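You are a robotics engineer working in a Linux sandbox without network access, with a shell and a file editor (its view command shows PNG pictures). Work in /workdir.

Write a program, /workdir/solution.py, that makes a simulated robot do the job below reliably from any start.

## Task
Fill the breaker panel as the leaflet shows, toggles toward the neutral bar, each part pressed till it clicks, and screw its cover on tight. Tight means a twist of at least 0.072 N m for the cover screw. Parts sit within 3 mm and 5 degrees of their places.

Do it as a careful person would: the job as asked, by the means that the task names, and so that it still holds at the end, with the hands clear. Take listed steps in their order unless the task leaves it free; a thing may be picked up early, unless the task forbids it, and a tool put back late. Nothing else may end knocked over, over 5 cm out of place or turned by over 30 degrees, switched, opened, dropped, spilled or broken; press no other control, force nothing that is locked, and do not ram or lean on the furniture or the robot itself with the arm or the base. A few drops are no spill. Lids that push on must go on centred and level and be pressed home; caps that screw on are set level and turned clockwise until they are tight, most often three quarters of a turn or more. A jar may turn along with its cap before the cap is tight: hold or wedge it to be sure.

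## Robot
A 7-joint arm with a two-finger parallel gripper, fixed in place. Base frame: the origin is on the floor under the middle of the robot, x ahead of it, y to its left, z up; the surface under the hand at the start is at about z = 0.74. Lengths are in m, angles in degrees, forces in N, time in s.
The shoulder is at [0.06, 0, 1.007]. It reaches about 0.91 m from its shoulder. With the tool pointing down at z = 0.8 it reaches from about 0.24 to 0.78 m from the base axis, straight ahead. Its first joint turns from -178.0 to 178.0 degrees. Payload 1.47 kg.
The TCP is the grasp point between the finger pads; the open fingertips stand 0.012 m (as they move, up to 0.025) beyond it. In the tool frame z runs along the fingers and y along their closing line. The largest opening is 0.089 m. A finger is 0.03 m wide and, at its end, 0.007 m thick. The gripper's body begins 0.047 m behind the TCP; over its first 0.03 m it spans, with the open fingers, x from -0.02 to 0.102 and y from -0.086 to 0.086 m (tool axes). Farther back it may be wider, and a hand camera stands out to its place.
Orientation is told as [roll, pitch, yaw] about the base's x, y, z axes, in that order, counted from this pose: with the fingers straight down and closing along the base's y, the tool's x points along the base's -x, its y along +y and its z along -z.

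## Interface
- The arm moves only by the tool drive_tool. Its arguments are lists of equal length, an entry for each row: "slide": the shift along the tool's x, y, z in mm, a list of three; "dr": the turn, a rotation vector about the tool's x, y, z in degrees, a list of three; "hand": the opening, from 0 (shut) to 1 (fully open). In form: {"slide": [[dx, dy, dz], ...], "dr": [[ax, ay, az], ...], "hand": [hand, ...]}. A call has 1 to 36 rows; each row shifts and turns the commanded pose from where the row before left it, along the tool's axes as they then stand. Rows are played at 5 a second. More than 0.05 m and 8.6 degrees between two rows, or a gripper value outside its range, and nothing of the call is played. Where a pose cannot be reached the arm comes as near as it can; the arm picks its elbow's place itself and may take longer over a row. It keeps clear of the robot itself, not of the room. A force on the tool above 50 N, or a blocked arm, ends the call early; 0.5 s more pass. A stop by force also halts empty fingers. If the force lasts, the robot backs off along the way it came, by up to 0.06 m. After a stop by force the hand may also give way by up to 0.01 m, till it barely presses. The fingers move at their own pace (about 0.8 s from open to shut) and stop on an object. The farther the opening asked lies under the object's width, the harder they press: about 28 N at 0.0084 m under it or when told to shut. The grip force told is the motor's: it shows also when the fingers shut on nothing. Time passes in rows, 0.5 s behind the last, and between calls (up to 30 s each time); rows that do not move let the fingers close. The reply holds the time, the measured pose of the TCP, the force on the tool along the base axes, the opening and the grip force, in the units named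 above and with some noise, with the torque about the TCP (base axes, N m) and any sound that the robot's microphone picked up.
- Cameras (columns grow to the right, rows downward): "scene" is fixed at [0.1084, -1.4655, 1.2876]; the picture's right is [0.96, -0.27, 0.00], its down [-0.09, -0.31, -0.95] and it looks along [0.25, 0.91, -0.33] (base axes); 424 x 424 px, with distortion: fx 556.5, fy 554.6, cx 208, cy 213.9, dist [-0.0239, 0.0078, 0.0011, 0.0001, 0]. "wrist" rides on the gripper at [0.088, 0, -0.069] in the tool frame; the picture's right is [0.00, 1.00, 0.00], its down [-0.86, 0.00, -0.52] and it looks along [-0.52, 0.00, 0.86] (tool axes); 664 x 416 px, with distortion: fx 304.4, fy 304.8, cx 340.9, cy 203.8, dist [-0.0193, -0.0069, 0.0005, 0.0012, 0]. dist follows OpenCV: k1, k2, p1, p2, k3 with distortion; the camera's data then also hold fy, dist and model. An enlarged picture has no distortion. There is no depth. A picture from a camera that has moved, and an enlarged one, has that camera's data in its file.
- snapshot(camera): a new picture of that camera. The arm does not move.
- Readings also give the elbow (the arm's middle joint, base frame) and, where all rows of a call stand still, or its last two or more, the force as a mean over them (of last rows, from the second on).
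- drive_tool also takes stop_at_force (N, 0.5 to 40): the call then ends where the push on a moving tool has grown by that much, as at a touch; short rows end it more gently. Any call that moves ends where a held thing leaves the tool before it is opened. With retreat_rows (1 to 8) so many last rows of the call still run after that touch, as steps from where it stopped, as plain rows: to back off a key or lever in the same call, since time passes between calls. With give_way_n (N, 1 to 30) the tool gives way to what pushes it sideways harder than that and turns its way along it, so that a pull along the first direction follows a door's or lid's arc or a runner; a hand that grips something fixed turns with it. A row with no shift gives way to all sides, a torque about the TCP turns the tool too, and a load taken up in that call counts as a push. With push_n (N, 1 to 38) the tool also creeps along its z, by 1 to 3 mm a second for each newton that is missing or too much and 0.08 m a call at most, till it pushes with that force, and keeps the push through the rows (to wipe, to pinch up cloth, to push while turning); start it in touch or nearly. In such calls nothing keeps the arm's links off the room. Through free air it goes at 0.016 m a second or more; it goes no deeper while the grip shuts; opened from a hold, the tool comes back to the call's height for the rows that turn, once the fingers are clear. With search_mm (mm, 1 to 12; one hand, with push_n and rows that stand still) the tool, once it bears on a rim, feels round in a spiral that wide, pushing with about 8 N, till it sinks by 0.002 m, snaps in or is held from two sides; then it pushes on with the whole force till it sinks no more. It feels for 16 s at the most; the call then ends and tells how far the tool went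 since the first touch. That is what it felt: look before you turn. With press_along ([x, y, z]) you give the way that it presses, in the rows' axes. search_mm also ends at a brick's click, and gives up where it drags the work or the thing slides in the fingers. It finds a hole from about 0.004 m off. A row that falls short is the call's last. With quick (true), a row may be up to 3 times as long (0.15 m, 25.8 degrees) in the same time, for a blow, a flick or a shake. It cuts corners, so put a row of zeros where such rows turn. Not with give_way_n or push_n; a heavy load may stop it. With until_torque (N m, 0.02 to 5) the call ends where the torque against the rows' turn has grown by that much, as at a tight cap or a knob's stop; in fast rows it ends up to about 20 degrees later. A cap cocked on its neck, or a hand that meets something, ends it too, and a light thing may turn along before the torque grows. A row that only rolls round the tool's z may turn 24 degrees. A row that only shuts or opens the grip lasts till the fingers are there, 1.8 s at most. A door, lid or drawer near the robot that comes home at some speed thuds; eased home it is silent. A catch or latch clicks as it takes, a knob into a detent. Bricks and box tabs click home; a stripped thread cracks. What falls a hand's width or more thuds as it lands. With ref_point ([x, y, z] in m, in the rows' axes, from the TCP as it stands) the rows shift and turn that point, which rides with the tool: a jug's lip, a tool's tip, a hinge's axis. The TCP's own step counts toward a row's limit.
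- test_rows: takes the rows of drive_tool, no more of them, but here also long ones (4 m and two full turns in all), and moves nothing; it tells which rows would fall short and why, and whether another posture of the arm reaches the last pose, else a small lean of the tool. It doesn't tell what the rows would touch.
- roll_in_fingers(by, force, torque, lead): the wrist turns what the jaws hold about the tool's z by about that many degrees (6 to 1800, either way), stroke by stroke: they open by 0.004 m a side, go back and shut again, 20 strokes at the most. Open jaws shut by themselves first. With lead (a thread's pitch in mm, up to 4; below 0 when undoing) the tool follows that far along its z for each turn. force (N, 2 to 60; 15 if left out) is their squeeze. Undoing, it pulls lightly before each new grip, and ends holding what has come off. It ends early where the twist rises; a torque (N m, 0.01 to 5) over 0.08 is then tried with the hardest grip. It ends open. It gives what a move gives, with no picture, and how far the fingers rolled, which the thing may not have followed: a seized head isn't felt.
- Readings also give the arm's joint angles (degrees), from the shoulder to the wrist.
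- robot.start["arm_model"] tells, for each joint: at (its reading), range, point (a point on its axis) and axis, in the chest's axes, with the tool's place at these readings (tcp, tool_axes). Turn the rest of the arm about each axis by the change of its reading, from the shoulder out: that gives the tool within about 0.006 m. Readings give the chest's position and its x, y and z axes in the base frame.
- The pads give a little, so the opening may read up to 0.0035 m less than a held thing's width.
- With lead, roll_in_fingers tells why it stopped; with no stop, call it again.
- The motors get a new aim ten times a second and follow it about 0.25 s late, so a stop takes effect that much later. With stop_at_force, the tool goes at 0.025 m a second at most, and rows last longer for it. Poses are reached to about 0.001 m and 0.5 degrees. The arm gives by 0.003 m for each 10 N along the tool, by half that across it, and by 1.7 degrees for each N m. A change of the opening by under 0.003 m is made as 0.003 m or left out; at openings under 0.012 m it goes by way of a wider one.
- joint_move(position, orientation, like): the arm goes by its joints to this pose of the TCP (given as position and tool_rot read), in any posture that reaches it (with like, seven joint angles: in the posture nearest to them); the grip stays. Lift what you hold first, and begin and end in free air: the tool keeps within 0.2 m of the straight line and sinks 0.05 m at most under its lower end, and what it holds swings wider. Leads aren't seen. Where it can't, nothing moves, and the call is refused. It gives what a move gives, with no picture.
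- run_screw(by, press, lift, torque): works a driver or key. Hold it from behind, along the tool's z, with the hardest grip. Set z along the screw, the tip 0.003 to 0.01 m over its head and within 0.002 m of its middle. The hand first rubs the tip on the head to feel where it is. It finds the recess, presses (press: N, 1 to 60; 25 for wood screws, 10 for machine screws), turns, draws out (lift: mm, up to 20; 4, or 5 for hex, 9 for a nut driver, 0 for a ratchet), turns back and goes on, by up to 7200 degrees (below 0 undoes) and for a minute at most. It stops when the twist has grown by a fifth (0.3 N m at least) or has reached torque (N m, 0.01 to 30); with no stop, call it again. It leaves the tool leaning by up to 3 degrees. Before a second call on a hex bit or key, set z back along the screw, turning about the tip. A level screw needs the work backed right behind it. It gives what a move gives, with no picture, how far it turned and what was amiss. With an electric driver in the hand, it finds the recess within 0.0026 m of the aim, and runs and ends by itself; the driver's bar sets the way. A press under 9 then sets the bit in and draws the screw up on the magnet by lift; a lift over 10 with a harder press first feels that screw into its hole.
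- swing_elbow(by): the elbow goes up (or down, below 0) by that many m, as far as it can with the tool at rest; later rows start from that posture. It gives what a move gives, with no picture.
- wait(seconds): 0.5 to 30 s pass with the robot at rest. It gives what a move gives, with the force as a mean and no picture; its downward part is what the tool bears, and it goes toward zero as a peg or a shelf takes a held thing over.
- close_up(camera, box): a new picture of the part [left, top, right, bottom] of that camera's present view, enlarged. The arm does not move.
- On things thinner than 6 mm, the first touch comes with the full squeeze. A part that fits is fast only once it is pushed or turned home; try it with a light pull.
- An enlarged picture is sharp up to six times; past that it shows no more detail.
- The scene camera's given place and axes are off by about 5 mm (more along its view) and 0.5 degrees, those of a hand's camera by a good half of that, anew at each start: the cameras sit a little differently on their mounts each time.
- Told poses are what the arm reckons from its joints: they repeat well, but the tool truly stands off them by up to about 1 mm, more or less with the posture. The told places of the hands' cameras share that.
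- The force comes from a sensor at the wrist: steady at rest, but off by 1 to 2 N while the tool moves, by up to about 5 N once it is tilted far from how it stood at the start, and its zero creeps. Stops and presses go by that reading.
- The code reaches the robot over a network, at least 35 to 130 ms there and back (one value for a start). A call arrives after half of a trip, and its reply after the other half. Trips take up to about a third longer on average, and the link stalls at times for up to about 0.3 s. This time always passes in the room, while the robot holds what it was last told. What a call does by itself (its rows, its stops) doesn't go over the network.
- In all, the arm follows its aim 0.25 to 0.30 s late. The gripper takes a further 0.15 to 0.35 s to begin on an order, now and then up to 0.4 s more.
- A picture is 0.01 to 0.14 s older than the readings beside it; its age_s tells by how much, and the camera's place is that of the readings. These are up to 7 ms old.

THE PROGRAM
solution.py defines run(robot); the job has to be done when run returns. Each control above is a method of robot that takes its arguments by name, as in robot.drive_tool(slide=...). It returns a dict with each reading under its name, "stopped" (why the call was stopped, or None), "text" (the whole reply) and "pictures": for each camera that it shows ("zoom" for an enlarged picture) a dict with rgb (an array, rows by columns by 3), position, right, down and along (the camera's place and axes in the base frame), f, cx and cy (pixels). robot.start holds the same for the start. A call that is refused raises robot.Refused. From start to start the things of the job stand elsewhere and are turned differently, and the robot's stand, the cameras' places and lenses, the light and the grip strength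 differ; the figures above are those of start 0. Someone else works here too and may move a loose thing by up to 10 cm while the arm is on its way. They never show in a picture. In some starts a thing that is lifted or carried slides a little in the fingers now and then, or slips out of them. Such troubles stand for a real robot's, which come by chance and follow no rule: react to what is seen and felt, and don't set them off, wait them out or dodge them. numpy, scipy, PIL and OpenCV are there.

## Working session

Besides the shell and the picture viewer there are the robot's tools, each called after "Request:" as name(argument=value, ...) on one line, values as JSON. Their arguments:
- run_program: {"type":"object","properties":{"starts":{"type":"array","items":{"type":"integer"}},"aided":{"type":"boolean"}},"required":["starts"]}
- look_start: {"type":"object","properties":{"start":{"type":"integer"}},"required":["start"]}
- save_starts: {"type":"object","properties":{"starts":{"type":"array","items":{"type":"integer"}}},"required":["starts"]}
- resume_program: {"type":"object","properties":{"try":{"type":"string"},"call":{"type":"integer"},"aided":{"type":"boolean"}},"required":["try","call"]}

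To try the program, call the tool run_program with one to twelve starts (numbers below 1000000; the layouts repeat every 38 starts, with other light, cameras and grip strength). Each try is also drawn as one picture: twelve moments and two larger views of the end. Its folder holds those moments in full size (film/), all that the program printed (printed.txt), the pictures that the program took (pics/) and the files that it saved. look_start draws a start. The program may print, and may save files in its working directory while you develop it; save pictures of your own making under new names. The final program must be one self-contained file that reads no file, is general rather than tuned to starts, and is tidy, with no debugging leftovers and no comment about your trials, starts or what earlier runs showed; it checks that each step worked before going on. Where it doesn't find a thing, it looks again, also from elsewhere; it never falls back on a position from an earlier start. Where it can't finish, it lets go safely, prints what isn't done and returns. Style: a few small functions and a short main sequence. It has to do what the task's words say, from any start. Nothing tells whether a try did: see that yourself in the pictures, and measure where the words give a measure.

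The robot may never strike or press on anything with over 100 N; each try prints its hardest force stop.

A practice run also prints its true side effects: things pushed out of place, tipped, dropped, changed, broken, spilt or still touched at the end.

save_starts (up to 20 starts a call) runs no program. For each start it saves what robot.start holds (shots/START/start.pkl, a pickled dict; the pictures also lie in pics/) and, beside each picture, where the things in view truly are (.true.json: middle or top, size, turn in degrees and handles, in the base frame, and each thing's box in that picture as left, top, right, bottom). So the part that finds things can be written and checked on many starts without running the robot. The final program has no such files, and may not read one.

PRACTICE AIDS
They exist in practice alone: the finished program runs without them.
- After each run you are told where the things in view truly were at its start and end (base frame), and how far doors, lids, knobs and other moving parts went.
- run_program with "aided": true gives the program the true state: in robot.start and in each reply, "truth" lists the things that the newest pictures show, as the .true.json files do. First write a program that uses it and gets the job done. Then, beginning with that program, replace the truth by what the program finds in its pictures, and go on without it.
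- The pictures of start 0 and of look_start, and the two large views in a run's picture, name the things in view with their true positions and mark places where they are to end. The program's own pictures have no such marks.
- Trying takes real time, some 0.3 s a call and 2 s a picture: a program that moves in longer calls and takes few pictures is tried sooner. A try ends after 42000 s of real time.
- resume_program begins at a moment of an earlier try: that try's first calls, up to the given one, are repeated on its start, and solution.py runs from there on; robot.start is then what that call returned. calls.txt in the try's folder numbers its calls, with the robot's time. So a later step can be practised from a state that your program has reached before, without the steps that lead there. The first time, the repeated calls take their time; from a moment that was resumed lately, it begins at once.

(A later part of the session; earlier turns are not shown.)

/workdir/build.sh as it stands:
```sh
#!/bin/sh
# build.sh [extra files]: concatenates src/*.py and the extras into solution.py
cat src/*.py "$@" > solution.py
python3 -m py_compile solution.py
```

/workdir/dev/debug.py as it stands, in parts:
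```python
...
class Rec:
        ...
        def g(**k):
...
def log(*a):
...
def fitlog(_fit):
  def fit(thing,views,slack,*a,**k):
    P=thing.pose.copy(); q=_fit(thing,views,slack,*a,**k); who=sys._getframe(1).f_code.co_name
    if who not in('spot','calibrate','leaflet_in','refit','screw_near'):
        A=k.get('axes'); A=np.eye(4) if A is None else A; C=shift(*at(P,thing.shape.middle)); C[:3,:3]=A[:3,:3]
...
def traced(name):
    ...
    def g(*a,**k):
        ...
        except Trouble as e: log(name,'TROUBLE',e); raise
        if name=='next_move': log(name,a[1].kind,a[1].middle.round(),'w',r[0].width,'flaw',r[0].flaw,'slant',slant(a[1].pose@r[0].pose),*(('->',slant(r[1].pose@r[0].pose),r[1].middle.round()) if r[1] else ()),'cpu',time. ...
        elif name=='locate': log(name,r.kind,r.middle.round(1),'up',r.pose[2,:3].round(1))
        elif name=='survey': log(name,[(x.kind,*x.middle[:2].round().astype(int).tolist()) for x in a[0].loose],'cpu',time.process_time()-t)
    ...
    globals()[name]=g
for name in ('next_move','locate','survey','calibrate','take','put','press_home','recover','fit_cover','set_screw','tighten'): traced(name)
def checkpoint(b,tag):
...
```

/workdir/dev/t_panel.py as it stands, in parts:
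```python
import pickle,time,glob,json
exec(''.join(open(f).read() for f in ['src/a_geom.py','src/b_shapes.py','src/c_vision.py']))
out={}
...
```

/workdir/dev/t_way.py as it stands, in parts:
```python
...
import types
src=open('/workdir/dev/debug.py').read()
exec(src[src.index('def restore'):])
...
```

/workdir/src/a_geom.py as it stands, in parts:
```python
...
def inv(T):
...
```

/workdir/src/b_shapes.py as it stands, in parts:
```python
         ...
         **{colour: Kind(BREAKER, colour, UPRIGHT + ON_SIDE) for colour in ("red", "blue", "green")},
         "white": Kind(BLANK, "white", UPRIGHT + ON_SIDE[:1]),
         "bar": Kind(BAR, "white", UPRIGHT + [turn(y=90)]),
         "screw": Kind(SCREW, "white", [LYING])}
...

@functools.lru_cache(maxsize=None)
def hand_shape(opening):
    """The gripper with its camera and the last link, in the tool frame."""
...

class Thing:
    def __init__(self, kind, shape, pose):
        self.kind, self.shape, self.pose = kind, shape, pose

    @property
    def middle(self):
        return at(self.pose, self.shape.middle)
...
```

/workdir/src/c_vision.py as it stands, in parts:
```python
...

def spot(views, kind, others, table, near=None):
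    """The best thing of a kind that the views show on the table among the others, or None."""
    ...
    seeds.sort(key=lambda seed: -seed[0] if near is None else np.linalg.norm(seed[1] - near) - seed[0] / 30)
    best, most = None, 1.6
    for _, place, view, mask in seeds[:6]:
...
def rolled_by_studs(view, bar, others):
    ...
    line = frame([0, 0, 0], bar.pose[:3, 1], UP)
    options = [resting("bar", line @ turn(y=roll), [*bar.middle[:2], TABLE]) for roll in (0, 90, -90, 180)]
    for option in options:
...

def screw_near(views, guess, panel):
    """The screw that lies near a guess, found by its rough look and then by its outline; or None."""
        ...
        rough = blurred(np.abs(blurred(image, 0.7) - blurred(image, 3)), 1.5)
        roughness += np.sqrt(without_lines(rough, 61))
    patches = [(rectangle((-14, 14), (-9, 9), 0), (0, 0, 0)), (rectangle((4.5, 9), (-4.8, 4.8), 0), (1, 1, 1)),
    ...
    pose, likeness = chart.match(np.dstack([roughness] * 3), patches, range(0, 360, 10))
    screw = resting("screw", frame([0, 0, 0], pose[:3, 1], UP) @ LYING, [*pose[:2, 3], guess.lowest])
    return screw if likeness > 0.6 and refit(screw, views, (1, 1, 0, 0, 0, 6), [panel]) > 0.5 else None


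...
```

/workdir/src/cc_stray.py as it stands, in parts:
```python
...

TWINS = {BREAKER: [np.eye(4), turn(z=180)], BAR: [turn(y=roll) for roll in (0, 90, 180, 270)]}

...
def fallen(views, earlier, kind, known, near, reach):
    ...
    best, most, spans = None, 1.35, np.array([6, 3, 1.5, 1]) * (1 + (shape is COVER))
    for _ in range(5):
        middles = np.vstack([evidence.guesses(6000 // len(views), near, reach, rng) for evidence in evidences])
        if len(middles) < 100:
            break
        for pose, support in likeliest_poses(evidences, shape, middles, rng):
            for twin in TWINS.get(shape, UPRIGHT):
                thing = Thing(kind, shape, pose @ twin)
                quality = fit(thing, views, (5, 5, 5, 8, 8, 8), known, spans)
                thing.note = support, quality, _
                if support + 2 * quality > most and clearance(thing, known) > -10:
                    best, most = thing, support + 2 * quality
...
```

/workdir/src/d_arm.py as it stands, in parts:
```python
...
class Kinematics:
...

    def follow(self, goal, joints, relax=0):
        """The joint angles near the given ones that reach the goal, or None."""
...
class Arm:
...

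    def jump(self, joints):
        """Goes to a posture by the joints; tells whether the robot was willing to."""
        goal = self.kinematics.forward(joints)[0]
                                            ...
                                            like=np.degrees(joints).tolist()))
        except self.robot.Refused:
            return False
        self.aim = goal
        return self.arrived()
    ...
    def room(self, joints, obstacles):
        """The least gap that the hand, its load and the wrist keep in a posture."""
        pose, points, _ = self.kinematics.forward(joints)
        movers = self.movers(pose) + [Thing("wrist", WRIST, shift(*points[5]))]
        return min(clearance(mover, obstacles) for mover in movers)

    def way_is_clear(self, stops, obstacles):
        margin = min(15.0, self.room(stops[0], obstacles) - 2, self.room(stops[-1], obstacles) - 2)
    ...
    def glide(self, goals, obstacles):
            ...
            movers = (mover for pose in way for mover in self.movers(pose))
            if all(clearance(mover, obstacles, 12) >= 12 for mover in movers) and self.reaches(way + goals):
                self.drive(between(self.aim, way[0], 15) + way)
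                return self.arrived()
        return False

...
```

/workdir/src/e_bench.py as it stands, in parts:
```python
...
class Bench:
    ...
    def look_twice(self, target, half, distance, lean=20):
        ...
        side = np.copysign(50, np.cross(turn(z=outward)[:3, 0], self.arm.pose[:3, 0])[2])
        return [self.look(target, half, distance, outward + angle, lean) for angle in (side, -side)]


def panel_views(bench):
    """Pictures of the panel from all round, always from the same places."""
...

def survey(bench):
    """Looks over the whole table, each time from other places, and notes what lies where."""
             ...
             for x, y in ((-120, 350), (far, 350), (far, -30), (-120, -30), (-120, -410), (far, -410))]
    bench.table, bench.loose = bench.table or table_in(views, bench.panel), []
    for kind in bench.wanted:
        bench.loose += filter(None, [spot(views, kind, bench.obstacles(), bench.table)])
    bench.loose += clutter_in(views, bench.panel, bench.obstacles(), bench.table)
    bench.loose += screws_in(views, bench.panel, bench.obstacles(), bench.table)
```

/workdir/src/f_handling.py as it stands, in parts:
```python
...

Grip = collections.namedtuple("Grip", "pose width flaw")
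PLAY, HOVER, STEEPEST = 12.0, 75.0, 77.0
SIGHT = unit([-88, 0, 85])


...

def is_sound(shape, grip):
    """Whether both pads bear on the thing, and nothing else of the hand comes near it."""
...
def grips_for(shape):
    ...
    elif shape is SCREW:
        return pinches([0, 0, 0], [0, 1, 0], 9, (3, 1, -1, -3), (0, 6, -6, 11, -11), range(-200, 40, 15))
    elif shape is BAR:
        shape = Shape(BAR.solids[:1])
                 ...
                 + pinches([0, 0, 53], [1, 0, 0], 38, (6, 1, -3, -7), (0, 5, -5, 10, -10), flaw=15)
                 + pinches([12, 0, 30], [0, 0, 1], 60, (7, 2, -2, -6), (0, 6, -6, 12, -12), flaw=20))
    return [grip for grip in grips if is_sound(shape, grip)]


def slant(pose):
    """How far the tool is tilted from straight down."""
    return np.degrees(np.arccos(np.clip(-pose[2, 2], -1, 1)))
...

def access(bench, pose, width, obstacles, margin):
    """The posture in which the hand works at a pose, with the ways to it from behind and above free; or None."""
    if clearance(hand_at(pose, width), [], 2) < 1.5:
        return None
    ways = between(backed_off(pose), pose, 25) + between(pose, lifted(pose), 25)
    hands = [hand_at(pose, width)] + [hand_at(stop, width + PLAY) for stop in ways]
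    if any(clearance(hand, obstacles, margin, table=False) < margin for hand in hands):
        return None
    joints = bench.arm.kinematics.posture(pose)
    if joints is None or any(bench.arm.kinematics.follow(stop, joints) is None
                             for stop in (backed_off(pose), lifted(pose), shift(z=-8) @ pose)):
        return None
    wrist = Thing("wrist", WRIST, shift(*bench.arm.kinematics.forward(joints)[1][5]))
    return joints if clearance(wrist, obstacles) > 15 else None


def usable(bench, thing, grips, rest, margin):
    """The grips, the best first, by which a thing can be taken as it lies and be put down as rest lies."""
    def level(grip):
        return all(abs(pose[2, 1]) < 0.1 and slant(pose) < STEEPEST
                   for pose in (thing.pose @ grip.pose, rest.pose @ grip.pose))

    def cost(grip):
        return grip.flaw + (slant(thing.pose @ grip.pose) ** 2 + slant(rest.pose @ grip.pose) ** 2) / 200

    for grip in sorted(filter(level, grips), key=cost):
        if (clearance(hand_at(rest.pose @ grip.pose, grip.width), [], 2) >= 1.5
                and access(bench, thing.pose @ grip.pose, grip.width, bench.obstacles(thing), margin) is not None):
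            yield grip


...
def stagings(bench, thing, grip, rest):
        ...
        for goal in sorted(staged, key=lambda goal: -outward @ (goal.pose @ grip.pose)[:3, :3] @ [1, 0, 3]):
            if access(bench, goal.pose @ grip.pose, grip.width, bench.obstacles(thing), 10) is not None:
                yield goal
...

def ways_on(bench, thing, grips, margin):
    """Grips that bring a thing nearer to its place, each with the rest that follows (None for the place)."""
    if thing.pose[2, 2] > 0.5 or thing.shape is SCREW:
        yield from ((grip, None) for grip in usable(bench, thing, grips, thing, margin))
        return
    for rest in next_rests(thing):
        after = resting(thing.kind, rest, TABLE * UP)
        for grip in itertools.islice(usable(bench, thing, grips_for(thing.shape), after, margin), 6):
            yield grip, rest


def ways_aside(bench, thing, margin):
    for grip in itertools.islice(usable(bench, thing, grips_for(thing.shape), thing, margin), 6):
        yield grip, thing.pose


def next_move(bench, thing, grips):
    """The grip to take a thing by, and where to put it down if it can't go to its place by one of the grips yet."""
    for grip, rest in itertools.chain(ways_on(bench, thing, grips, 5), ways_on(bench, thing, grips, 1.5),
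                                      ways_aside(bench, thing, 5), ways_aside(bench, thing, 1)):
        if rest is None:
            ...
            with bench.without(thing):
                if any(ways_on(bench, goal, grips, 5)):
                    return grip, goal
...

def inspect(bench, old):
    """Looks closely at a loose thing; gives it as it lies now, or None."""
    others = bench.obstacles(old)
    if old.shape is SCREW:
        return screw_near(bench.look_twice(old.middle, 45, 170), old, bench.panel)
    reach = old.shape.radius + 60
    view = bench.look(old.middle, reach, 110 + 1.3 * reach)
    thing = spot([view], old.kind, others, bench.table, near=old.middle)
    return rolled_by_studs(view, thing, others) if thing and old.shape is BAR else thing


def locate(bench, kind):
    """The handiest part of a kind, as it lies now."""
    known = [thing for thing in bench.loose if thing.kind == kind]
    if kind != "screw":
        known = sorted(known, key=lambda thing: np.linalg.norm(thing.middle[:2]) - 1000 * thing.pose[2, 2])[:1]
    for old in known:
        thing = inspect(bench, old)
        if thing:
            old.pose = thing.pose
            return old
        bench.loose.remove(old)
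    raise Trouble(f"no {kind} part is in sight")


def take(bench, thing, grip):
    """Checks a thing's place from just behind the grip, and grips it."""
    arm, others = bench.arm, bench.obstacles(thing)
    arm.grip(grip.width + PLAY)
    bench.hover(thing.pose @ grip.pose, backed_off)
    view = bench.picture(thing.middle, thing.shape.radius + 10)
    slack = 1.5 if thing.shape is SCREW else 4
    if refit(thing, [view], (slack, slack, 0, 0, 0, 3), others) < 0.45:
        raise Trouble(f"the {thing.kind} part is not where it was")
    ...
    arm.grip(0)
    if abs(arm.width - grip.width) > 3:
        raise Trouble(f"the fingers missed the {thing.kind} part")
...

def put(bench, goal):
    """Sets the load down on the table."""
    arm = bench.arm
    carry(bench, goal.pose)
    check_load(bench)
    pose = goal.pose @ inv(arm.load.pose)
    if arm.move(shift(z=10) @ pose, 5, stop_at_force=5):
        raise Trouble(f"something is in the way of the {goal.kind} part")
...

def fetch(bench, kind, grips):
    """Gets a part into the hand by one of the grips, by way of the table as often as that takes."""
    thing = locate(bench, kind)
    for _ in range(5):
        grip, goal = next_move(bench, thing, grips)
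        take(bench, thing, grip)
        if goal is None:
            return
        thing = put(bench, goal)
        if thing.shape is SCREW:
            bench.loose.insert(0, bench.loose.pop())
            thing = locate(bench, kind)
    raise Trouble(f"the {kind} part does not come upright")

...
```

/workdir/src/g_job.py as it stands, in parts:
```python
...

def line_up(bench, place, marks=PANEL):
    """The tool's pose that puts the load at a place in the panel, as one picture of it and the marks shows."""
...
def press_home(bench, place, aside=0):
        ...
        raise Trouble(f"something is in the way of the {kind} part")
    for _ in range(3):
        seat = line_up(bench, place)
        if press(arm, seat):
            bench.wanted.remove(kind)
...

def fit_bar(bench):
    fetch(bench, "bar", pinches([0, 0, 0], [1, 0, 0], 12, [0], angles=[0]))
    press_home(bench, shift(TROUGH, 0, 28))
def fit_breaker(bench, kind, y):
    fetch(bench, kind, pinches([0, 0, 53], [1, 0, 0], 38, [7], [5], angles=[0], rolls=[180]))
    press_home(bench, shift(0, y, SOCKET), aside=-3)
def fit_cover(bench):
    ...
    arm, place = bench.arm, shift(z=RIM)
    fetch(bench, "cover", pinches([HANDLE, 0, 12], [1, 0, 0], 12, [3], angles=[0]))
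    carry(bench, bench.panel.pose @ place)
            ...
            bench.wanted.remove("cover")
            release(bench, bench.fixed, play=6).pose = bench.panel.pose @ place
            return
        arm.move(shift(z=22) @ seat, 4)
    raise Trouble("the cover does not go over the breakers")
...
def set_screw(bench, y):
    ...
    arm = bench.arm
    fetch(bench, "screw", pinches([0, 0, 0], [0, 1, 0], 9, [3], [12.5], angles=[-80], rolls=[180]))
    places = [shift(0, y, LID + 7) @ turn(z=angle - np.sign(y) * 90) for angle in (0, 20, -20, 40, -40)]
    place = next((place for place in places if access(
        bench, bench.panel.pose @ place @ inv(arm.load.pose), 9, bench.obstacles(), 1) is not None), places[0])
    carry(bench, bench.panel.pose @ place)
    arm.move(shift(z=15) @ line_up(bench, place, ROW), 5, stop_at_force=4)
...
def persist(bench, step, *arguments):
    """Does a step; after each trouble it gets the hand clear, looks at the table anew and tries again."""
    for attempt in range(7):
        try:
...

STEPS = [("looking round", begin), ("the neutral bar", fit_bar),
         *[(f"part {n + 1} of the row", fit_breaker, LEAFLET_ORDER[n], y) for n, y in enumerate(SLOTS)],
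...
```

View /tmp/a.png

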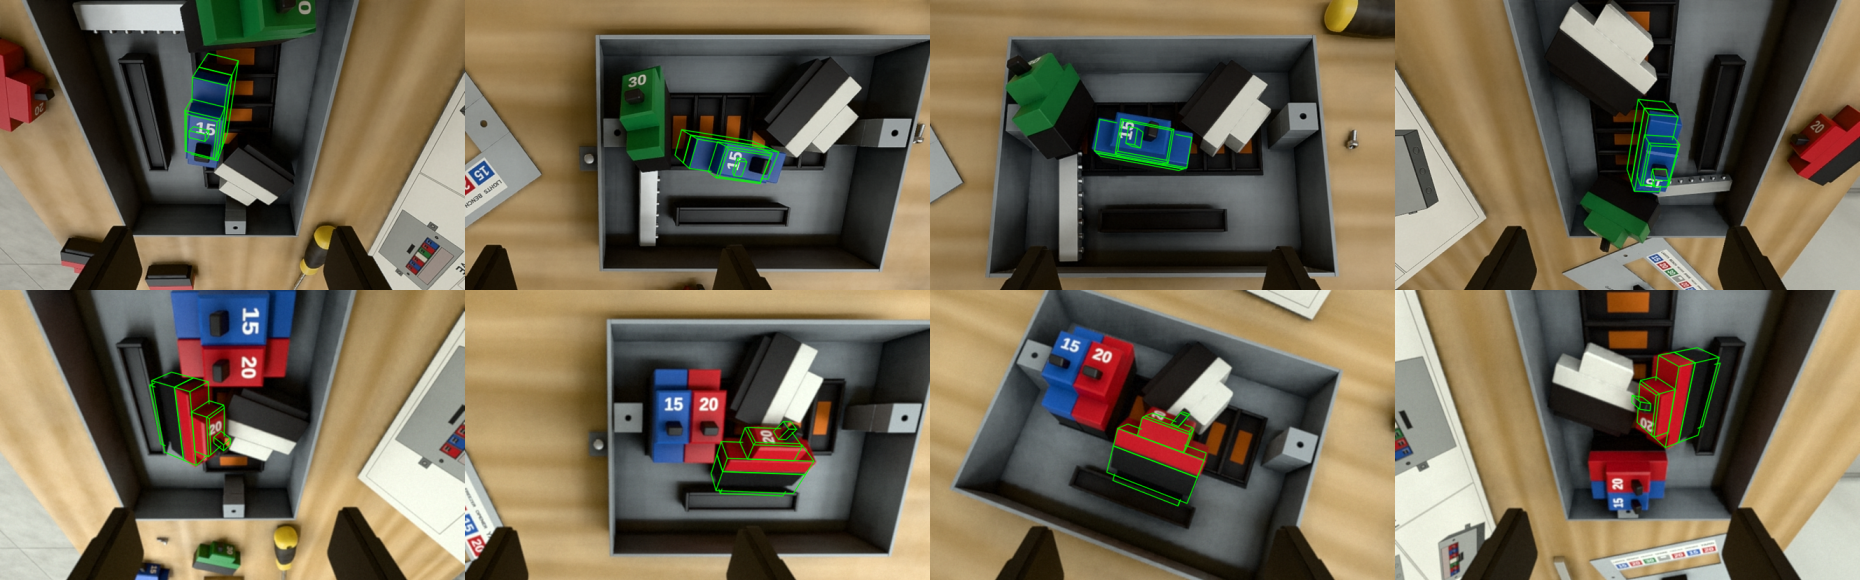

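```bash
cd /workdir; python3 - <<'E'
def sub(f,*pairs):
    s=open(f).read()
    for a,b in pairs:
        assert s.count(a)==1,(f,a,s.count(a))
        s=s.replace(a,b)
    open(f,'w').write(s)
sub('src/b_shapes.py',
('''"white": Kind(BLANK, "white", UPRIGHT + ON_SIDE[:1]),
         "bar": Kind(BAR, "white", UPRIGHT + [turn(y=90)]),''','''"white": Kind(BLANK, "white", UPRIGHT + ON_SIDE),
         "bar": Kind(BAR, "white", [turn(y=roll) for roll in (0, 90, -90, 180)]),'''),
('''class Thing:
    def __init__(self, kind, shape, pose):
        self.kind, self.shape, self.pose = kind, shape, pose
''','''class Thing:
    """A shape at a pose; it is stray if it does not lie flat on the table."""

    def __init__(self, kind, shape, pose, stray=False):
        self.kind, self.shape, self.pose, self.stray = kind, shape, pose, stray
'''))
sub('src/c_vision.py',
('def spot(views, kind, others, table, near=None):','def spot(views, kind, others, table, near=None, least=1.6):'),
('best, most = None, 1.6','best, most = None, least'),
('line @ turn(y=roll), [*bar.middle[:2], TABLE]) for roll in (0, 90, -90, 180)]','line @ rest, [*bar.middle[:2], TABLE]) for rest in KINDS["bar"].rests]'),
('''def screw_near(views, guess, panel):''','''def screws_on(views, earlier, panel, level, known):
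    """The specks over a level of the panel that may be screws: what glints, or what differs from earlier views."""
    chart, total, count = Chart(panel.pose @ shift(z=level + 4), (-118, 69), (-123, 124), 1.0), 0, 0
    for view, old in zip(views, earlier):
        image, was = (v and v.sample(np.log(v.smooth[..., 2] + 60), v.pixels(chart.points)) for v in (view, old))
        seen = view.sees(chart.points, known) & (not old or old.sees(chart.points))
        total += seen * np.minimum(blurred(without_lines(np.abs(image - was) if old else image, 11), 1.5), 0.25)
        count += seen
    scores = total / np.maximum(count, 3)
    peaks = (scores == ndimage.maximum_filter(scores, 25)) & (scores > 0.08)
    places = chart.points[peaks][np.argsort(-scores[peaks])[:3]] - 4 * UP
    return [Thing("screw", SCREW, resting("screw", LYING, place).pose, stray=True) for place in places]


def screw_near(views, guess, panel, known):'''),
('''        roughness += np.sqrt(without_lines(rough, 61))''','''        roughness += np.sqrt(without_lines(rough, 61)) * (view.sees(chart.points, known) if guess.stray else 1)'''),
('''    screw = resting("screw", frame([0, 0, 0], pose[:3, 1], UP) @ LYING, [*pose[:2, 3], guess.lowest])
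    return screw if likeness > 0.6 and refit(screw, views, (1, 1, 0, 0, 0, 6), [panel]) > 0.5 else None
''','''    axes = frame([0, 0, 0], pose[:3, 1], UP)
    screw = resting("screw", axes @ LYING, [*pose[:2, 3], guess.lowest])
    screw.stray, slack = guess.stray, (1, 1, 3, 0, 10, 6) if guess.stray else (1, 1, 0, 0, 0, 6)
    return screw if likeness > 0.6 - 0.2 * guess.stray and refit(screw, views, slack, known, axes) > 0.5 else None
'''))
sub('src/cc_stray.py',
('''    for _ in range(5):
        middles = np.vstack([evidence.guesses(6000 // len(views), near, reach, rng) for evidence in evidences])
        if len(middles) < 100:
            break
        for pose, support in likeliest_poses(evidences, shape, middles, rng):''','''    for wider in (1, 1, 1.7, 1.7):
        middles = np.vstack([e.guesses(6000 // len(views), near, wider * reach, rng) for e in evidences])
        for pose, support in likeliest_poses(evidences, shape, middles, rng) if len(middles) > 300 else []:'''),
('Thing(kind, shape, pose @ twin)','Thing(kind, shape, pose @ twin, stray=True)'),
('                thing.note = support, quality, _\n',''),
('BAR: [turn(y=roll) for roll in (0, 90, 180, 270)]','BAR: KINDS["bar"].rests'),
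('clearance(thing, known) > -10','clearance(thing, known) > -6'))
sub('src/d_arm.py',
('''    def jump(self, joints):
        """Goes to a posture by the joints; tells whether the robot was willing to."""''','''    def jump(self, joints, splits=3):
        """Goes to a posture by the joints, in parts if the robot refuses the whole; tells whether it got there."""'''),
('''        except self.robot.Refused:
            return False
''','''        except self.robot.Refused:
            return splits > 0 and self.jump((self.joints + joints) / 2, splits - 1) and self.jump(joints, splits - 1)
'''),
('''    def way_is_clear(''','''    def copes(self, poses, obstacles):
        """Whether the arm gets through the poses from the posture that it has, with its wrist clear."""
        joints = self.joints
        for pose in poses:
            joints = self.kinematics.follow(pose, joints)
            if joints is None or clearance(self.kinematics.wrist(joints), obstacles) < 10:
                return False
        return True

    def way_is_clear('''),
('''        pose, points, _ = self.kinematics.forward(joints)
        movers = self.movers(pose) + [Thing("wrist", WRIST, shift(*points[5]))]
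''','''        movers = self.movers(self.kinematics.forward(joints)[0]) + [self.kinematics.wrist(joints)]
'''),
('''    def follow(self, goal''','''    def wrist(self, joints):
        return Thing("wrist", WRIST, shift(*self.forward(joints)[1][5]))

    def follow(self, goal'''),
('''            if all(clearance(mover, obstacles, 12) >= 12 for mover in movers) and self.reaches(way + goals):
                self.drive(between(self.aim, way[0], 15) + way)
                return self.arrived()
''','''            if (all(clearance(mover, obstacles, 12) >= 12 for mover in movers)
                    and self.copes(way + goals, obstacles) and self.reaches(way + goals)):
                self.drive(between(self.aim, way[0], 15) + way)
                return self.arrived() and self.copes(goals, obstacles)
'''))
sub('src/e_bench.py',
('''def panel_views(bench):''','''    def look_round(self, target, half, distance):
        """Three pictures of the target from all round."""
        outward = heading(target - self.arm.kinematics.points[0])
        return [self.look(target, half, distance, outward + angle, lean) for angle, lean in ((75, 22), (0, -15), (-75, 22))]


def panel_views(bench):'''),
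('''for angle in (side, -side)]


''','''for angle in (side, -side)]

'''),
('''def survey(bench):''','''def inspect(bench, old):
    """Looks closely at a loose thing; gives it as it lies now, or None."""
    others, reach = bench.obstacles(old), old.shape.radius + 60
    if old.shape is SCREW:
        views = (bench.look_round if old.stray else bench.look_twice)(old.middle, 45, 170)
        return screw_near(views, old, bench.panel, bench.fixed)
    view = bench.look(old.middle, reach, 110 + 1.3 * reach)
    thing = spot([view], old.kind, others, bench.table, near=old.middle)
    if thing and old.shape is BAR:
        thing = rolled_by_studs(view, thing, others)
    if thing and edge_quality([view], thing, others) > 0.6:
        return thing
    views = bench.look_round(old.middle, reach, 110 + 1.3 * reach)
    return fallen(views, [None] * 3, old.kind, others, old.middle, reach / 2)


def find_strays(bench, views, kinds):
    """Looks for missing parts in and on the panel, and wherever the views show something like them."""
    close, middle = panel_views(bench), at(bench.panel.pose, PANEL.middle)
    if "cover" not in bench.wanted:
        bench.loose += screws_on(close, bench.before, bench.panel, LID, bench.fixed)
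    for kind in kinds:
        thing = fallen(close, bench.before, kind, bench.obstacles(), middle, 100 + KINDS[kind].shape.radius)
        rough = not thing and spot(views, kind, bench.obstacles(), bench.table, least=0.7)
        bench.loose += filter(None, [inspect(bench, rough) if rough else thing])


def survey(bench):'''),
('''    bench.table, bench.loose = bench.table or table_in(views, bench.panel), []
    for kind in bench.wanted:
        bench.loose += filter(None, [spot(views, kind, bench.obstacles(), bench.table)])
''','''    bench.table, bench.loose, missing = bench.table or table_in(views, bench.panel), [], []
    for kind in bench.wanted:
        thing = spot(views, kind, bench.obstacles(), bench.table)
        (bench.loose if thing else missing).append(thing or kind)
    if missing or not bench.wanted:
        find_strays(bench, views, missing)
'''))
s=open('src/f_handling.py').read()
a=s.index('def inspect('); b=s.index('def take(')
s=s[:a]+'''def locate(bench, kind):
    """The handiest part of a kind, as it lies now; strays come first."""
    known = [thing for thing in bench.loose if thing.kind == kind]
    if kind != "screw":
        known.sort(key=lambda thing: np.linalg.norm(thing.middle[:2]) - 1000 * thing.pose[2, 2])
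    for old in sorted(known, key=lambda thing: not thing.stray)[:None if kind == "screw" else 1]:
        thing = old if old.stray and kind != "screw" else inspect(bench, old)
        bench.loose.remove(old)
        if thing:
            bench.loose.append(thing)
            return thing
    raise Trouble(f"no {kind} part is in sight")


'''+s[b:]
open('src/f_handling.py','w').write(s)
sub('src/f_handling.py',
('''Grip = collections.namedtuple("Grip", "pose width flaw")
PLAY, HOVER, STEEPEST = 12.0, 75.0, 77.0
''','''PLAY, HOVER, STEEPEST = 12.0, 75.0, 77.0
Grip = collections.namedtuple("Grip", "pose width flaw play", defaults=[PLAY])
'''),
('''@functools.lru_cache(maxsize=None)
def grips_for(shape):''','''def screw_grips():
    """Pinches of a lying screw's head, also slantwise: the screw turns to fit as the fingers shut."""
    upright = pinches([0, 0, 0], [0, 1, 0], 9, (3, 1.5, 0.3), (0, 7, -7, 12, -12), range(-45, 46, 15))
    for spin, lean, grip in itertools.product((0, 25, -25, 50, -50, 75, -75), (0, 12, -12, 24, -24), upright):
        pose = inv(LYING) @ turn(z=spin) @ turn(x=lean) @ grip.pose
        for play in (6, 12, 20, 28):
            if hand_shape(9 + play).distance(at(inv(pose), SCREW.corners)).min() > 2.5:
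                yield Grip(pose, 9, 4 * grip.flaw + abs(spin) / 4 + abs(lean) / 2, play)
                break


@functools.lru_cache(maxsize=None)
def grips_for(shape):'''),
('''        return pinches([0, 0, 0], [0, 1, 0], 9, (3, 1, -1, -3), (0, 6, -6, 11, -11), range(-200, 40, 15))
''','''        return list(screw_grips())
'''),
('''(0, 6, -6, 12, -12), flaw=20))
    return [grip for grip in grips if is_sound(shape, grip)]
''','''(0, 6, -6, 12, -12), flaw=20))
        for x, z in ((0, 50), (22, 25), (-22, 25), (0, 15)):
            grips += pinches([x, 0, z], [0, 1, 0], 24, (8, 0), flaw=25)
    grips = [grip for grip in grips if is_sound(shape, grip)]
    return grips + [grip._replace(flaw=grip.flaw + 30, play=6) for grip in grips]
'''),
('''def access(bench, pose, width, obstacles, margin):
    """The posture in which the hand works at a pose, with the ways to it from behind and above free; or None."""
    if clearance(hand_at(pose, width), [], 2) < 1.5:
        return None
    ways = between(backed_off(pose), pose, 25) + between(pose, lifted(pose), 25)
    hands = [hand_at(pose, width)] + [hand_at(stop, width + PLAY) for stop in ways]
    if any(clearance(hand, obstacles, margin, table=False) < margin for hand in hands):
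        return None
    joints = bench.arm.kinematics.posture(pose)
    if joints is None or any(bench.arm.kinematics.follow(stop, joints) is None
                             for stop in (backed_off(pose), lifted(pose), shift(z=-8) @ pose)):
        return None
    wrist = Thing("wrist", WRIST, shift(*bench.arm.kinematics.forward(joints)[1][5]))
    return joints if clearance(wrist, obstacles) > 15 else None
''','''def has_access(bench, place, grip, obstacles, margin):
    """Whether the hand can work by a grip on a thing at a place, with the ways to it from behind and above free."""
    pose, kinematics = place @ grip.pose, bench.arm.kinematics
    shut = hand_at(pose, grip.width)
    if shut.lowest < TABLE + 1.4 or clearance(shut, obstacles, margin, table=False) < margin:
        return False
    ways = between(backed_off(pose), pose, 19)[::-1] + between(pose, lifted(pose), 25)
    if any(clearance(hand_at(stop, grip.width + grip.play), obstacles, margin, table=False) < margin for stop in ways):
        return False
    joints = kinematics.posture(pose)
    return (joints is not None and clearance(kinematics.wrist(joints), obstacles) > 15
            and all(kinematics.follow(stop, joints) is not None
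                    for stop in (backed_off(pose), lifted(pose), shift(z=-8) @ pose)))
'''),
('''    def level(grip):
        return all(abs(pose[2, 1]) < 0.1 and slant(pose) < STEEPEST
                   for pose in (thing.pose @ grip.pose, rest.pose @ grip.pose))

    def cost(grip):
        return grip.flaw + (slant(thing.pose @ grip.pose) ** 2 + slant(rest.pose @ grip.pose) ** 2) / 200

    for grip in sorted(filter(level, grips), key=cost):
        if (clearance(hand_at(rest.pose @ grip.pose, grip.width), [], 2) >= 1.5
                and access(bench, thing.pose @ grip.pose, grip.width, bench.obstacles(thing), margin) is not None):
            yield grip
''','''    slants = np.array([[slant(lying.pose @ grip.pose) for lying in (thing, rest)] for grip in grips])
    for n in np.argsort([grip.flaw for grip in grips] + (slants ** 2).sum(1) / 200):
        if (slants[n].max() < STEEPEST and hand_at(rest.pose @ grips[n].pose, grips[n].width).lowest > TABLE + 1.4
                and has_access(bench, thing.pose, grips[n], bench.obstacles(thing), margin)):
            yield grips[n]
'''),
('''            if access(bench, goal.pose @ grip.pose, grip.width, bench.obstacles(thing), 10) is not None:''','''            if has_access(bench, goal.pose, grip._replace(play=PLAY), bench.obstacles(thing), 10):'''),
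('''    if thing.pose[2, 2] > 0.5 or thing.shape is SCREW:
        yield from ((grip, None) for grip in usable(bench, thing, grips, thing, margin))
        return
''','''    if thing.stray and thing.shape is not COVER:
        return
    if thing.pose[2, 2] > 0.5 or thing.shape is SCREW:
        yield from ((grip, None) for grip in usable(bench, thing, grips, thing, margin))
        return
'''),
('''    for rest in next_rests(thing):
        after = resting(thing.kind, rest, TABLE * UP)
        for grip in itertools.islice(usable(bench, thing, grips_for(thing.shape), after, margin), 6):
            yield grip, rest


def ways_aside(bench, thing, margin):
    for grip in itertools.islice(usable(bench, thing, grips_for(thing.shape), thing, margin), 6):
        yield grip, thing.pose
''','''    yield from ways_over(bench, thing, next_rests(thing), margin)


def ways_over(bench, thing, rests, margin):
    """The best few grips that take a thing over into each of the rests."""
    for rest in rests:
        after = resting(thing.kind, rest, TABLE * UP)
        for grip in itertools.islice(usable(bench, thing, grips_for(thing.shape), after, margin), 6):
            yield grip, rest
'''),
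('''    for grip, rest in itertools.chain(ways_on(bench, thing, grips, 5), ways_on(bench, thing, grips, 1.5),
                                      ways_aside(bench, thing, 5), ways_aside(bench, thing, 1)):''','''    aside = sorted(KINDS[thing.kind].rests, key=lambda rest: -rest[2, :3] @ thing.pose[2, :3])
    margins = (1.2,) if thing.shape is SCREW else (5, 1.2)
    for grip, rest in itertools.chain(ways_on(bench, thing, grips, 5), ways_on(bench, thing, grips, 1.5),
                                      *[ways_over(bench, thing, aside, margin) for margin in margins]):'''),
('arm.grip(grip.width + PLAY)\n    bench.hover(thing','arm.grip(grip.width + grip.play)\n    bench.hover(thing'),
('''    if refit(thing, [view], (slack, slack, 0, 0, 0, 3), others) < 0.45:''','''    if not thing.stray and refit(thing, [view], (slack, slack, 0, 0, 0, 3), others) < 0.45:'''),
('''    if abs(arm.width - grip.width) > 3:''','''    if abs(arm.width - grip.width) > (5.5 if thing.stray else 3):'''),
('''    carry(bench, goal.pose)
    check_load(bench)
''','''    carry(bench, goal.pose)
    if goal.shape is not SCREW:
        check_load(bench)
'''),
('''def fetch(bench, kind, grips):
    """Gets a part into the hand by one of the grips, by way of the table as often as that takes."""
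    thing = locate(bench, kind)
    for _ in range(5):
        grip, goal = next_move(bench, thing, grips)
        take(bench, thing, grip)
        if goal is None:
            return
        thing = put(bench, goal)
        if thing.shape is SCREW:
            bench.loose.insert(0, bench.loose.pop())
            thing = locate(bench, kind)
''','''def fetch(bench, kind):
    """Gets a part into the hand as it is to be fitted, by way of the table as often as that takes."""
    thing = locate(bench, [thing for thing in bench.loose if thing.kind == kind], kind)
    for _ in range(5):
        grip, goal = next_move(bench, thing)
        take(bench, thing, grip)
        if goal is None:
            return
        unsure, thing = thing.stray or thing.shape is SCREW, put(bench, goal)
        if unsure:
            thing = locate(bench, [thing], kind)
'''),
('''def locate(bench, kind):
    """The handiest part of a kind, as it lies now; strays come first."""
    known = [thing for thing in bench.loose if thing.kind == kind]
''','''def locate(bench, known, kind):
    """The handiest of the known parts of a kind, as it lies now; strays come first."""
'''),
('''def ways_on(bench, thing, grips, margin):''','''def ways_on(bench, thing, margin):'''),
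('usable(bench, thing, grips, thing, margin))','usable(bench, thing, FITTING[thing.shape], thing, margin))'),
('''def next_move(bench, thing, grips):
    """The grip to take a thing by, and where to put it down if it can't go to its place by one of the grips yet."""''','''def next_move(bench, thing):
    """The grip to take a thing by, and where to put it down if it can't go to its place yet."""'''),
('ways_on(bench, thing, grips, 5), ways_on(bench, thing, grips, 1.5)','ways_on(bench, thing, 5), ways_on(bench, thing, 1.5)'),
('ways_on(bench, goal, grips, 5)','ways_on(bench, goal, 5)'),
('''def is_sound(shape, grip):''','''# The grips by which the parts are fitted.
FITTING = {BAR: pinches([0, 0, 0], [1, 0, 0], 12, [0], angles=[0]),
           **dict.fromkeys([BREAKER, BLANK], pinches([0, 0, 53], [1, 0, 0], 38, [7], [5], angles=[0], rolls=[180])),
           COVER: pinches([HANDLE, 0, 12], [1, 0, 0], 12, [3], angles=[0]),
           SCREW: pinches([0, 0, 0], [0, 1, 0], 9, [3], [12.5], angles=[-80], rolls=[180])}


def is_sound(shape, grip):'''))
sub('src/g_job.py',
('fetch(bench, "bar", pinches([0, 0, 0], [1, 0, 0], 12, [0], angles=[0]))','fetch(bench, "bar")'),
('fetch(bench, kind, pinches([0, 0, 53], [1, 0, 0], 38, [7], [5], angles=[0], rolls=[180]))','fetch(bench, kind)'),
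('fetch(bench, "cover", pinches([HANDLE, 0, 12], [1, 0, 0], 12, [3], angles=[0]))','fetch(bench, "cover")'),
('fetch(bench, "screw", pinches([0, 0, 0], [0, 1, 0], 9, [3], [12.5], angles=[-80], rolls=[180]))','fetch(bench, "screw")'),
('''    place = next((place for place in places if access(
        bench, bench.panel.pose @ place @ inv(arm.load.pose), 9, bench.obstacles(), 1) is not None), places[0])
''','''    place = next((place for place in places if has_access(
        bench, bench.panel.pose @ place, FITTING[SCREW][0], bench.obstacles(), 1)), places[0])
'''),
('''    for _ in range(3):
        seat = line_up(bench, place)
        if press(arm, seat):''','''    for x, y in ((0, 0), (0.9, -0.5), (-0.9, -0.5), (0, -1.3), (0, 0.9), (1.5, 0), (-1.5, 0), (0, 0)):
        seat = line_up(bench, shift(x, y) @ place)
        if press(arm, seat):'''),
('''def fit_bar(bench):''','''def clear_box(bench):
    """Takes any screw that lies in the box out onto the table."""
    for _ in range(4):
        specks = screws_on(bench.before, [None] * 6, bench.panel, SOCKET, [bench.panel])
        screw = next(filter(None, (inspect(bench, speck) for speck in specks)), None)
        if screw is None:
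            return
        bench.loose.append(screw)
        grip, goal = next_move(bench, screw)
        take(bench, screw, grip)
        put(bench, goal)
        bench.before = panel_views(bench)
    raise Trouble("the box does not get empty")


def fit_bar(bench):'''),
('''            release(bench, bench.fixed, play=6).pose = bench.panel.pose @ place
''','''            release(bench, bench.fixed, play=6).pose = bench.panel.pose @ place
            bench.before = panel_views(bench)
'''),
('''("the neutral bar", fit_bar),''','''("clearing the box", clear_box), ("the neutral bar", fit_bar),'''))
sub('src/g_job.py',
('''    for _ in range(4):
        specks = screws_on(bench.before,''','''    for _ in range(4):
        bench.before = panel_views(bench)
        specks = screws_on(bench.before,'''),
('''        put(bench, goal)
        bench.before = panel_views(bench)
''','''        put(bench, goal)
'''))
sub('dev/debug.py',
("log(name,r.kind,r.middle.round(1),'up',r.pose[2,:3].round(1))","log(name,r.kind,r.middle.round(1),'up',r.pose[2,:3].round(1),'stray'*r.stray)\n        elif name=='fallen': log(name,a[2],*((r.middle.round(),r.pose[2,:3].round(1),edge_quality(a[0],r,a[3])) if r else [None]),'cpu',time.process_time()-t)\n        elif name=='screws_on': log(name,[at(inv(a[2].pose),x.middle).round().tolist() for x in r])\n        elif name=='screw_near': log(name,*((at(inv(a[2].pose),r.pose[:3,3]),r.pose[2,2],edge_quality(a[0],r,a[3])) if r else [None]))\n        elif name=='press': log(name,r,'aim-off',(inv(a[1])@a[0].pose)[:3,3])"),
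("'w',r[0].width,","'w',r[0].width,'play',r[0].play,"),
("'set_screw','tighten')","'set_screw','tighten','fallen','screws_on','screw_near','press','clear_box')"),
("not in('spot',","not in('spot','fallen',"))
E
./build.sh; cat > dev/t_sp.py <<'E'
exec(open('/workdir/dev/lib.py').read())
import types
def bench_for(s,things):
    st=pickle.load(open(f'/workdir/shots/{s}/start.pkl','rb')); b=Bench(types.SimpleNamespace(start=st)); b.fixed=things; b.panel=things[1]; return b
if __name__=='__main__':
  for s in map(int,sys.argv[1].split(',')):
    V=views_of(f'033_start{s}','panel_views')
    for v in V: v.fix=V[-1].fix
    kinds=[l.split()[3] for l in open(f'runs/033_start{s}/log.txt') if ' DROP ' in l]; found=[]
    for k,kind in enumerate(kinds,1):
        vs=V[6*k:6*k+6]
        if len(vs)<6: break
        known=[t for t in thaw(vs[0].d['things']) if t.kind not in('screw',)]; b=bench_for(s,known); b.table=thaw(vs[0].d['table'])[0]
        t=fallen(vs,V[:6],kind,known+found[:0],at(known[1].pose,PANEL.middle),100+KINDS[kind].shape.radius)
        if not t: print(s,kind,None); continue
        b.loose=[t]; t0=time.time()
        try: g,goal=next_move(b,t); print(s,kind,t.pose[2,:3].round(1),'w',g.width,g.play,'flaw',round(g.flaw),'slant',round(slant(t.pose@g.pose)),goal and (round(slant(goal.pose@g.pose)),goal.pose[2,:3].round().tolist()),round(time.time()-t0,1),flush=True)
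        except Trouble as e: print(s,kind,e,round(time.time()-t0,1))
E
export OMP_NUM_THREADS=1; python3 dev/t_sp.py 3,7,6 > /tmp/o1 2>&1 & python3 dev/t_sp.py 10,11,16,0 > /tmp/o2 2>&1; wait; cat /tmp/o1 /tmp/o2
```

```text
3 bar [0. 0. 1.] w 12 12.0 flaw 1 slant 2 (0, [0.0, 0.0, 1.0]) 1.1
3 green [0. 1. 0.] w 60 12.0 flaw 35 slant 15 (15, [0.0, 1.0, 0.0]) 3.6
3 white None
3 blue [ 1.   0.  -0.1] w 60 12.0 flaw 25 slant 58 (30, [0.0, 1.0, 0.0]) 0.2
3 cover [0.4 0.  0.9] w 12 12.0 flaw 0 slant 27 None 0.0
7 bar [ 1.  -0.1 -0. ] w 16 12.0 flaw 8 slant 7 (0, [1.0, 0.0, 0.0]) 0.2
7 green [-0.5 -0.3  0.8] w 24 6 flaw 63 slant 21 (30, [0.0, 0.0, 1.0]) 1.2
7 white [ 0. -1. -0.] w 72 12.0 flaw 0 slant 1 (0, [0.0, -1.0, 0.0]) 1.8
7 blue [-0.  0.  1.] w 72 12.0 flaw 0 slant 0 (0, [0.0, 0.0, 1.0]) 0.1
7 cover [ 0.3 -0.2  0.9] w 12 12.0 flaw 0 slant 18 None 0.0
6 white [ 0. -1. -0.] w 72 12.0 flaw 4 slant 0 (0, [0.0, -1.0, 0.0]) 0.1
6 red [ 0. -1. -0.] w 72 12.0 flaw 0 slant 0 (0, [0.0, -1.0, 0.0]) 0.1
6 cover [ 0. -0.  1.] w 12 12.0 flaw 0 slant 2 None 0.0
10 bar [ 0.  0. -1.] w 12 12.0 flaw 1 slant 1 (0, [-0.0, 0.0, -1.0]) 1.1
10 green [ 0.1 -0.9  0.4] w 38 12.0 flaw 20 slant 23 (0, [0.0, -1.0, 0.0]) 3.7
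10 white [ 0. -1.  0.] w 72 12.0 flaw 9 slant 0 (0, [0.0, -1.0, 0.0]) 1.9
10 blue [-0.4  0.3  0.9] w 38 12.0 flaw 15 slant 29 (0, [0.0, 0.0, 1.0]) 0.1
10 cover [ 0.3 -0.1  0.9] w 48 12.0 flaw 13 slant 6 (15, [0.0, 0.0, 1.0]) 1.2
11 bar [ 0.8 -0.5 -0.4] w 16 12.0 flaw 8 slant 40 (0, [1.0, 0.0, 0.0]) 0.7
11 green [-0. -0.  1.] w 72 12.0 flaw 0 slant 0 (0, [0.0, 0.0, 1.0]) 0.1
11 white [-0. -1. -0.] w 72 12.0 flaw 4 slant 1 (0, [0.0, -1.0, 0.0]) 0.1
11 blue no way to take the blue part 1.8
11 cover [0.  0.2 1. ] w 12 12.0 flaw 0 slant 10 None 0.0
16 white [ 0. -1. -0.] w 72 12.0 flaw 4 slant 1 (0, [0.0, -1.0, 0.0]) 0.1
16 red [-0.   0.7  0.7] w 38 12.0 flaw 20 slant 30 (15, [0.0, 0.0, 1.0]) 0.3
16 cover [ 0.1 -0.   1. ] w 12 12.0 flaw 0 slant 7 None 0.0
0 white [-0.3 -0.2  0.9] w 72 12.0 flaw 0 slant 20 (0, [0.0, 0.0, 1.0]) 0.1
```

```bash
cd /workdir; cat > dev/m8.py <<'E'
def drop_screw(b,rng):
    arm=b.arm; fetch(b,'screw')
    spot_=at(b.panel.pose,[*rng.uniform([-100,-105],[50,105]),75])
    pose=frame(spot_,arm.aim[:3,1],-UP)
    arm.move(arm.raised(arm.aim,110),15); b.hover(pose,lifted); arm.move(pose@shift(z=25),8,stop_at_force=4)
    arm.load=None; arm.grip(20); arm.move(lifted(arm.aim)); log('DROP',at(inv(b.panel.pose),spot_))
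def run(robot):
    global R; R=robot=Rec(robot)
    b=Bench(robot); begin(b); seed=int(abs(robot.start['position'][1]*1e4+b.panel.pose[0,3]*100)); rng=np.random.default_rng(seed)
    for k in range(5):
        if not persist(b,clear_box): break
        if k<4 and not persist(b,drop_screw,rng): break
    withdraw(b)
E
sed -i 's/for attempt in range(7):/for attempt in range(ATTEMPTS):/' src/g_job.py; sed -i 's/^def line_up(bench, place, marks=PANEL):/ATTEMPTS = 10\n\n\n&/' src/g_job.py; echo "ATTEMPTS=3" >> dev/m8.py; ./build.sh dev/debug.py dev/m8.py
```

```text
(no output)
```

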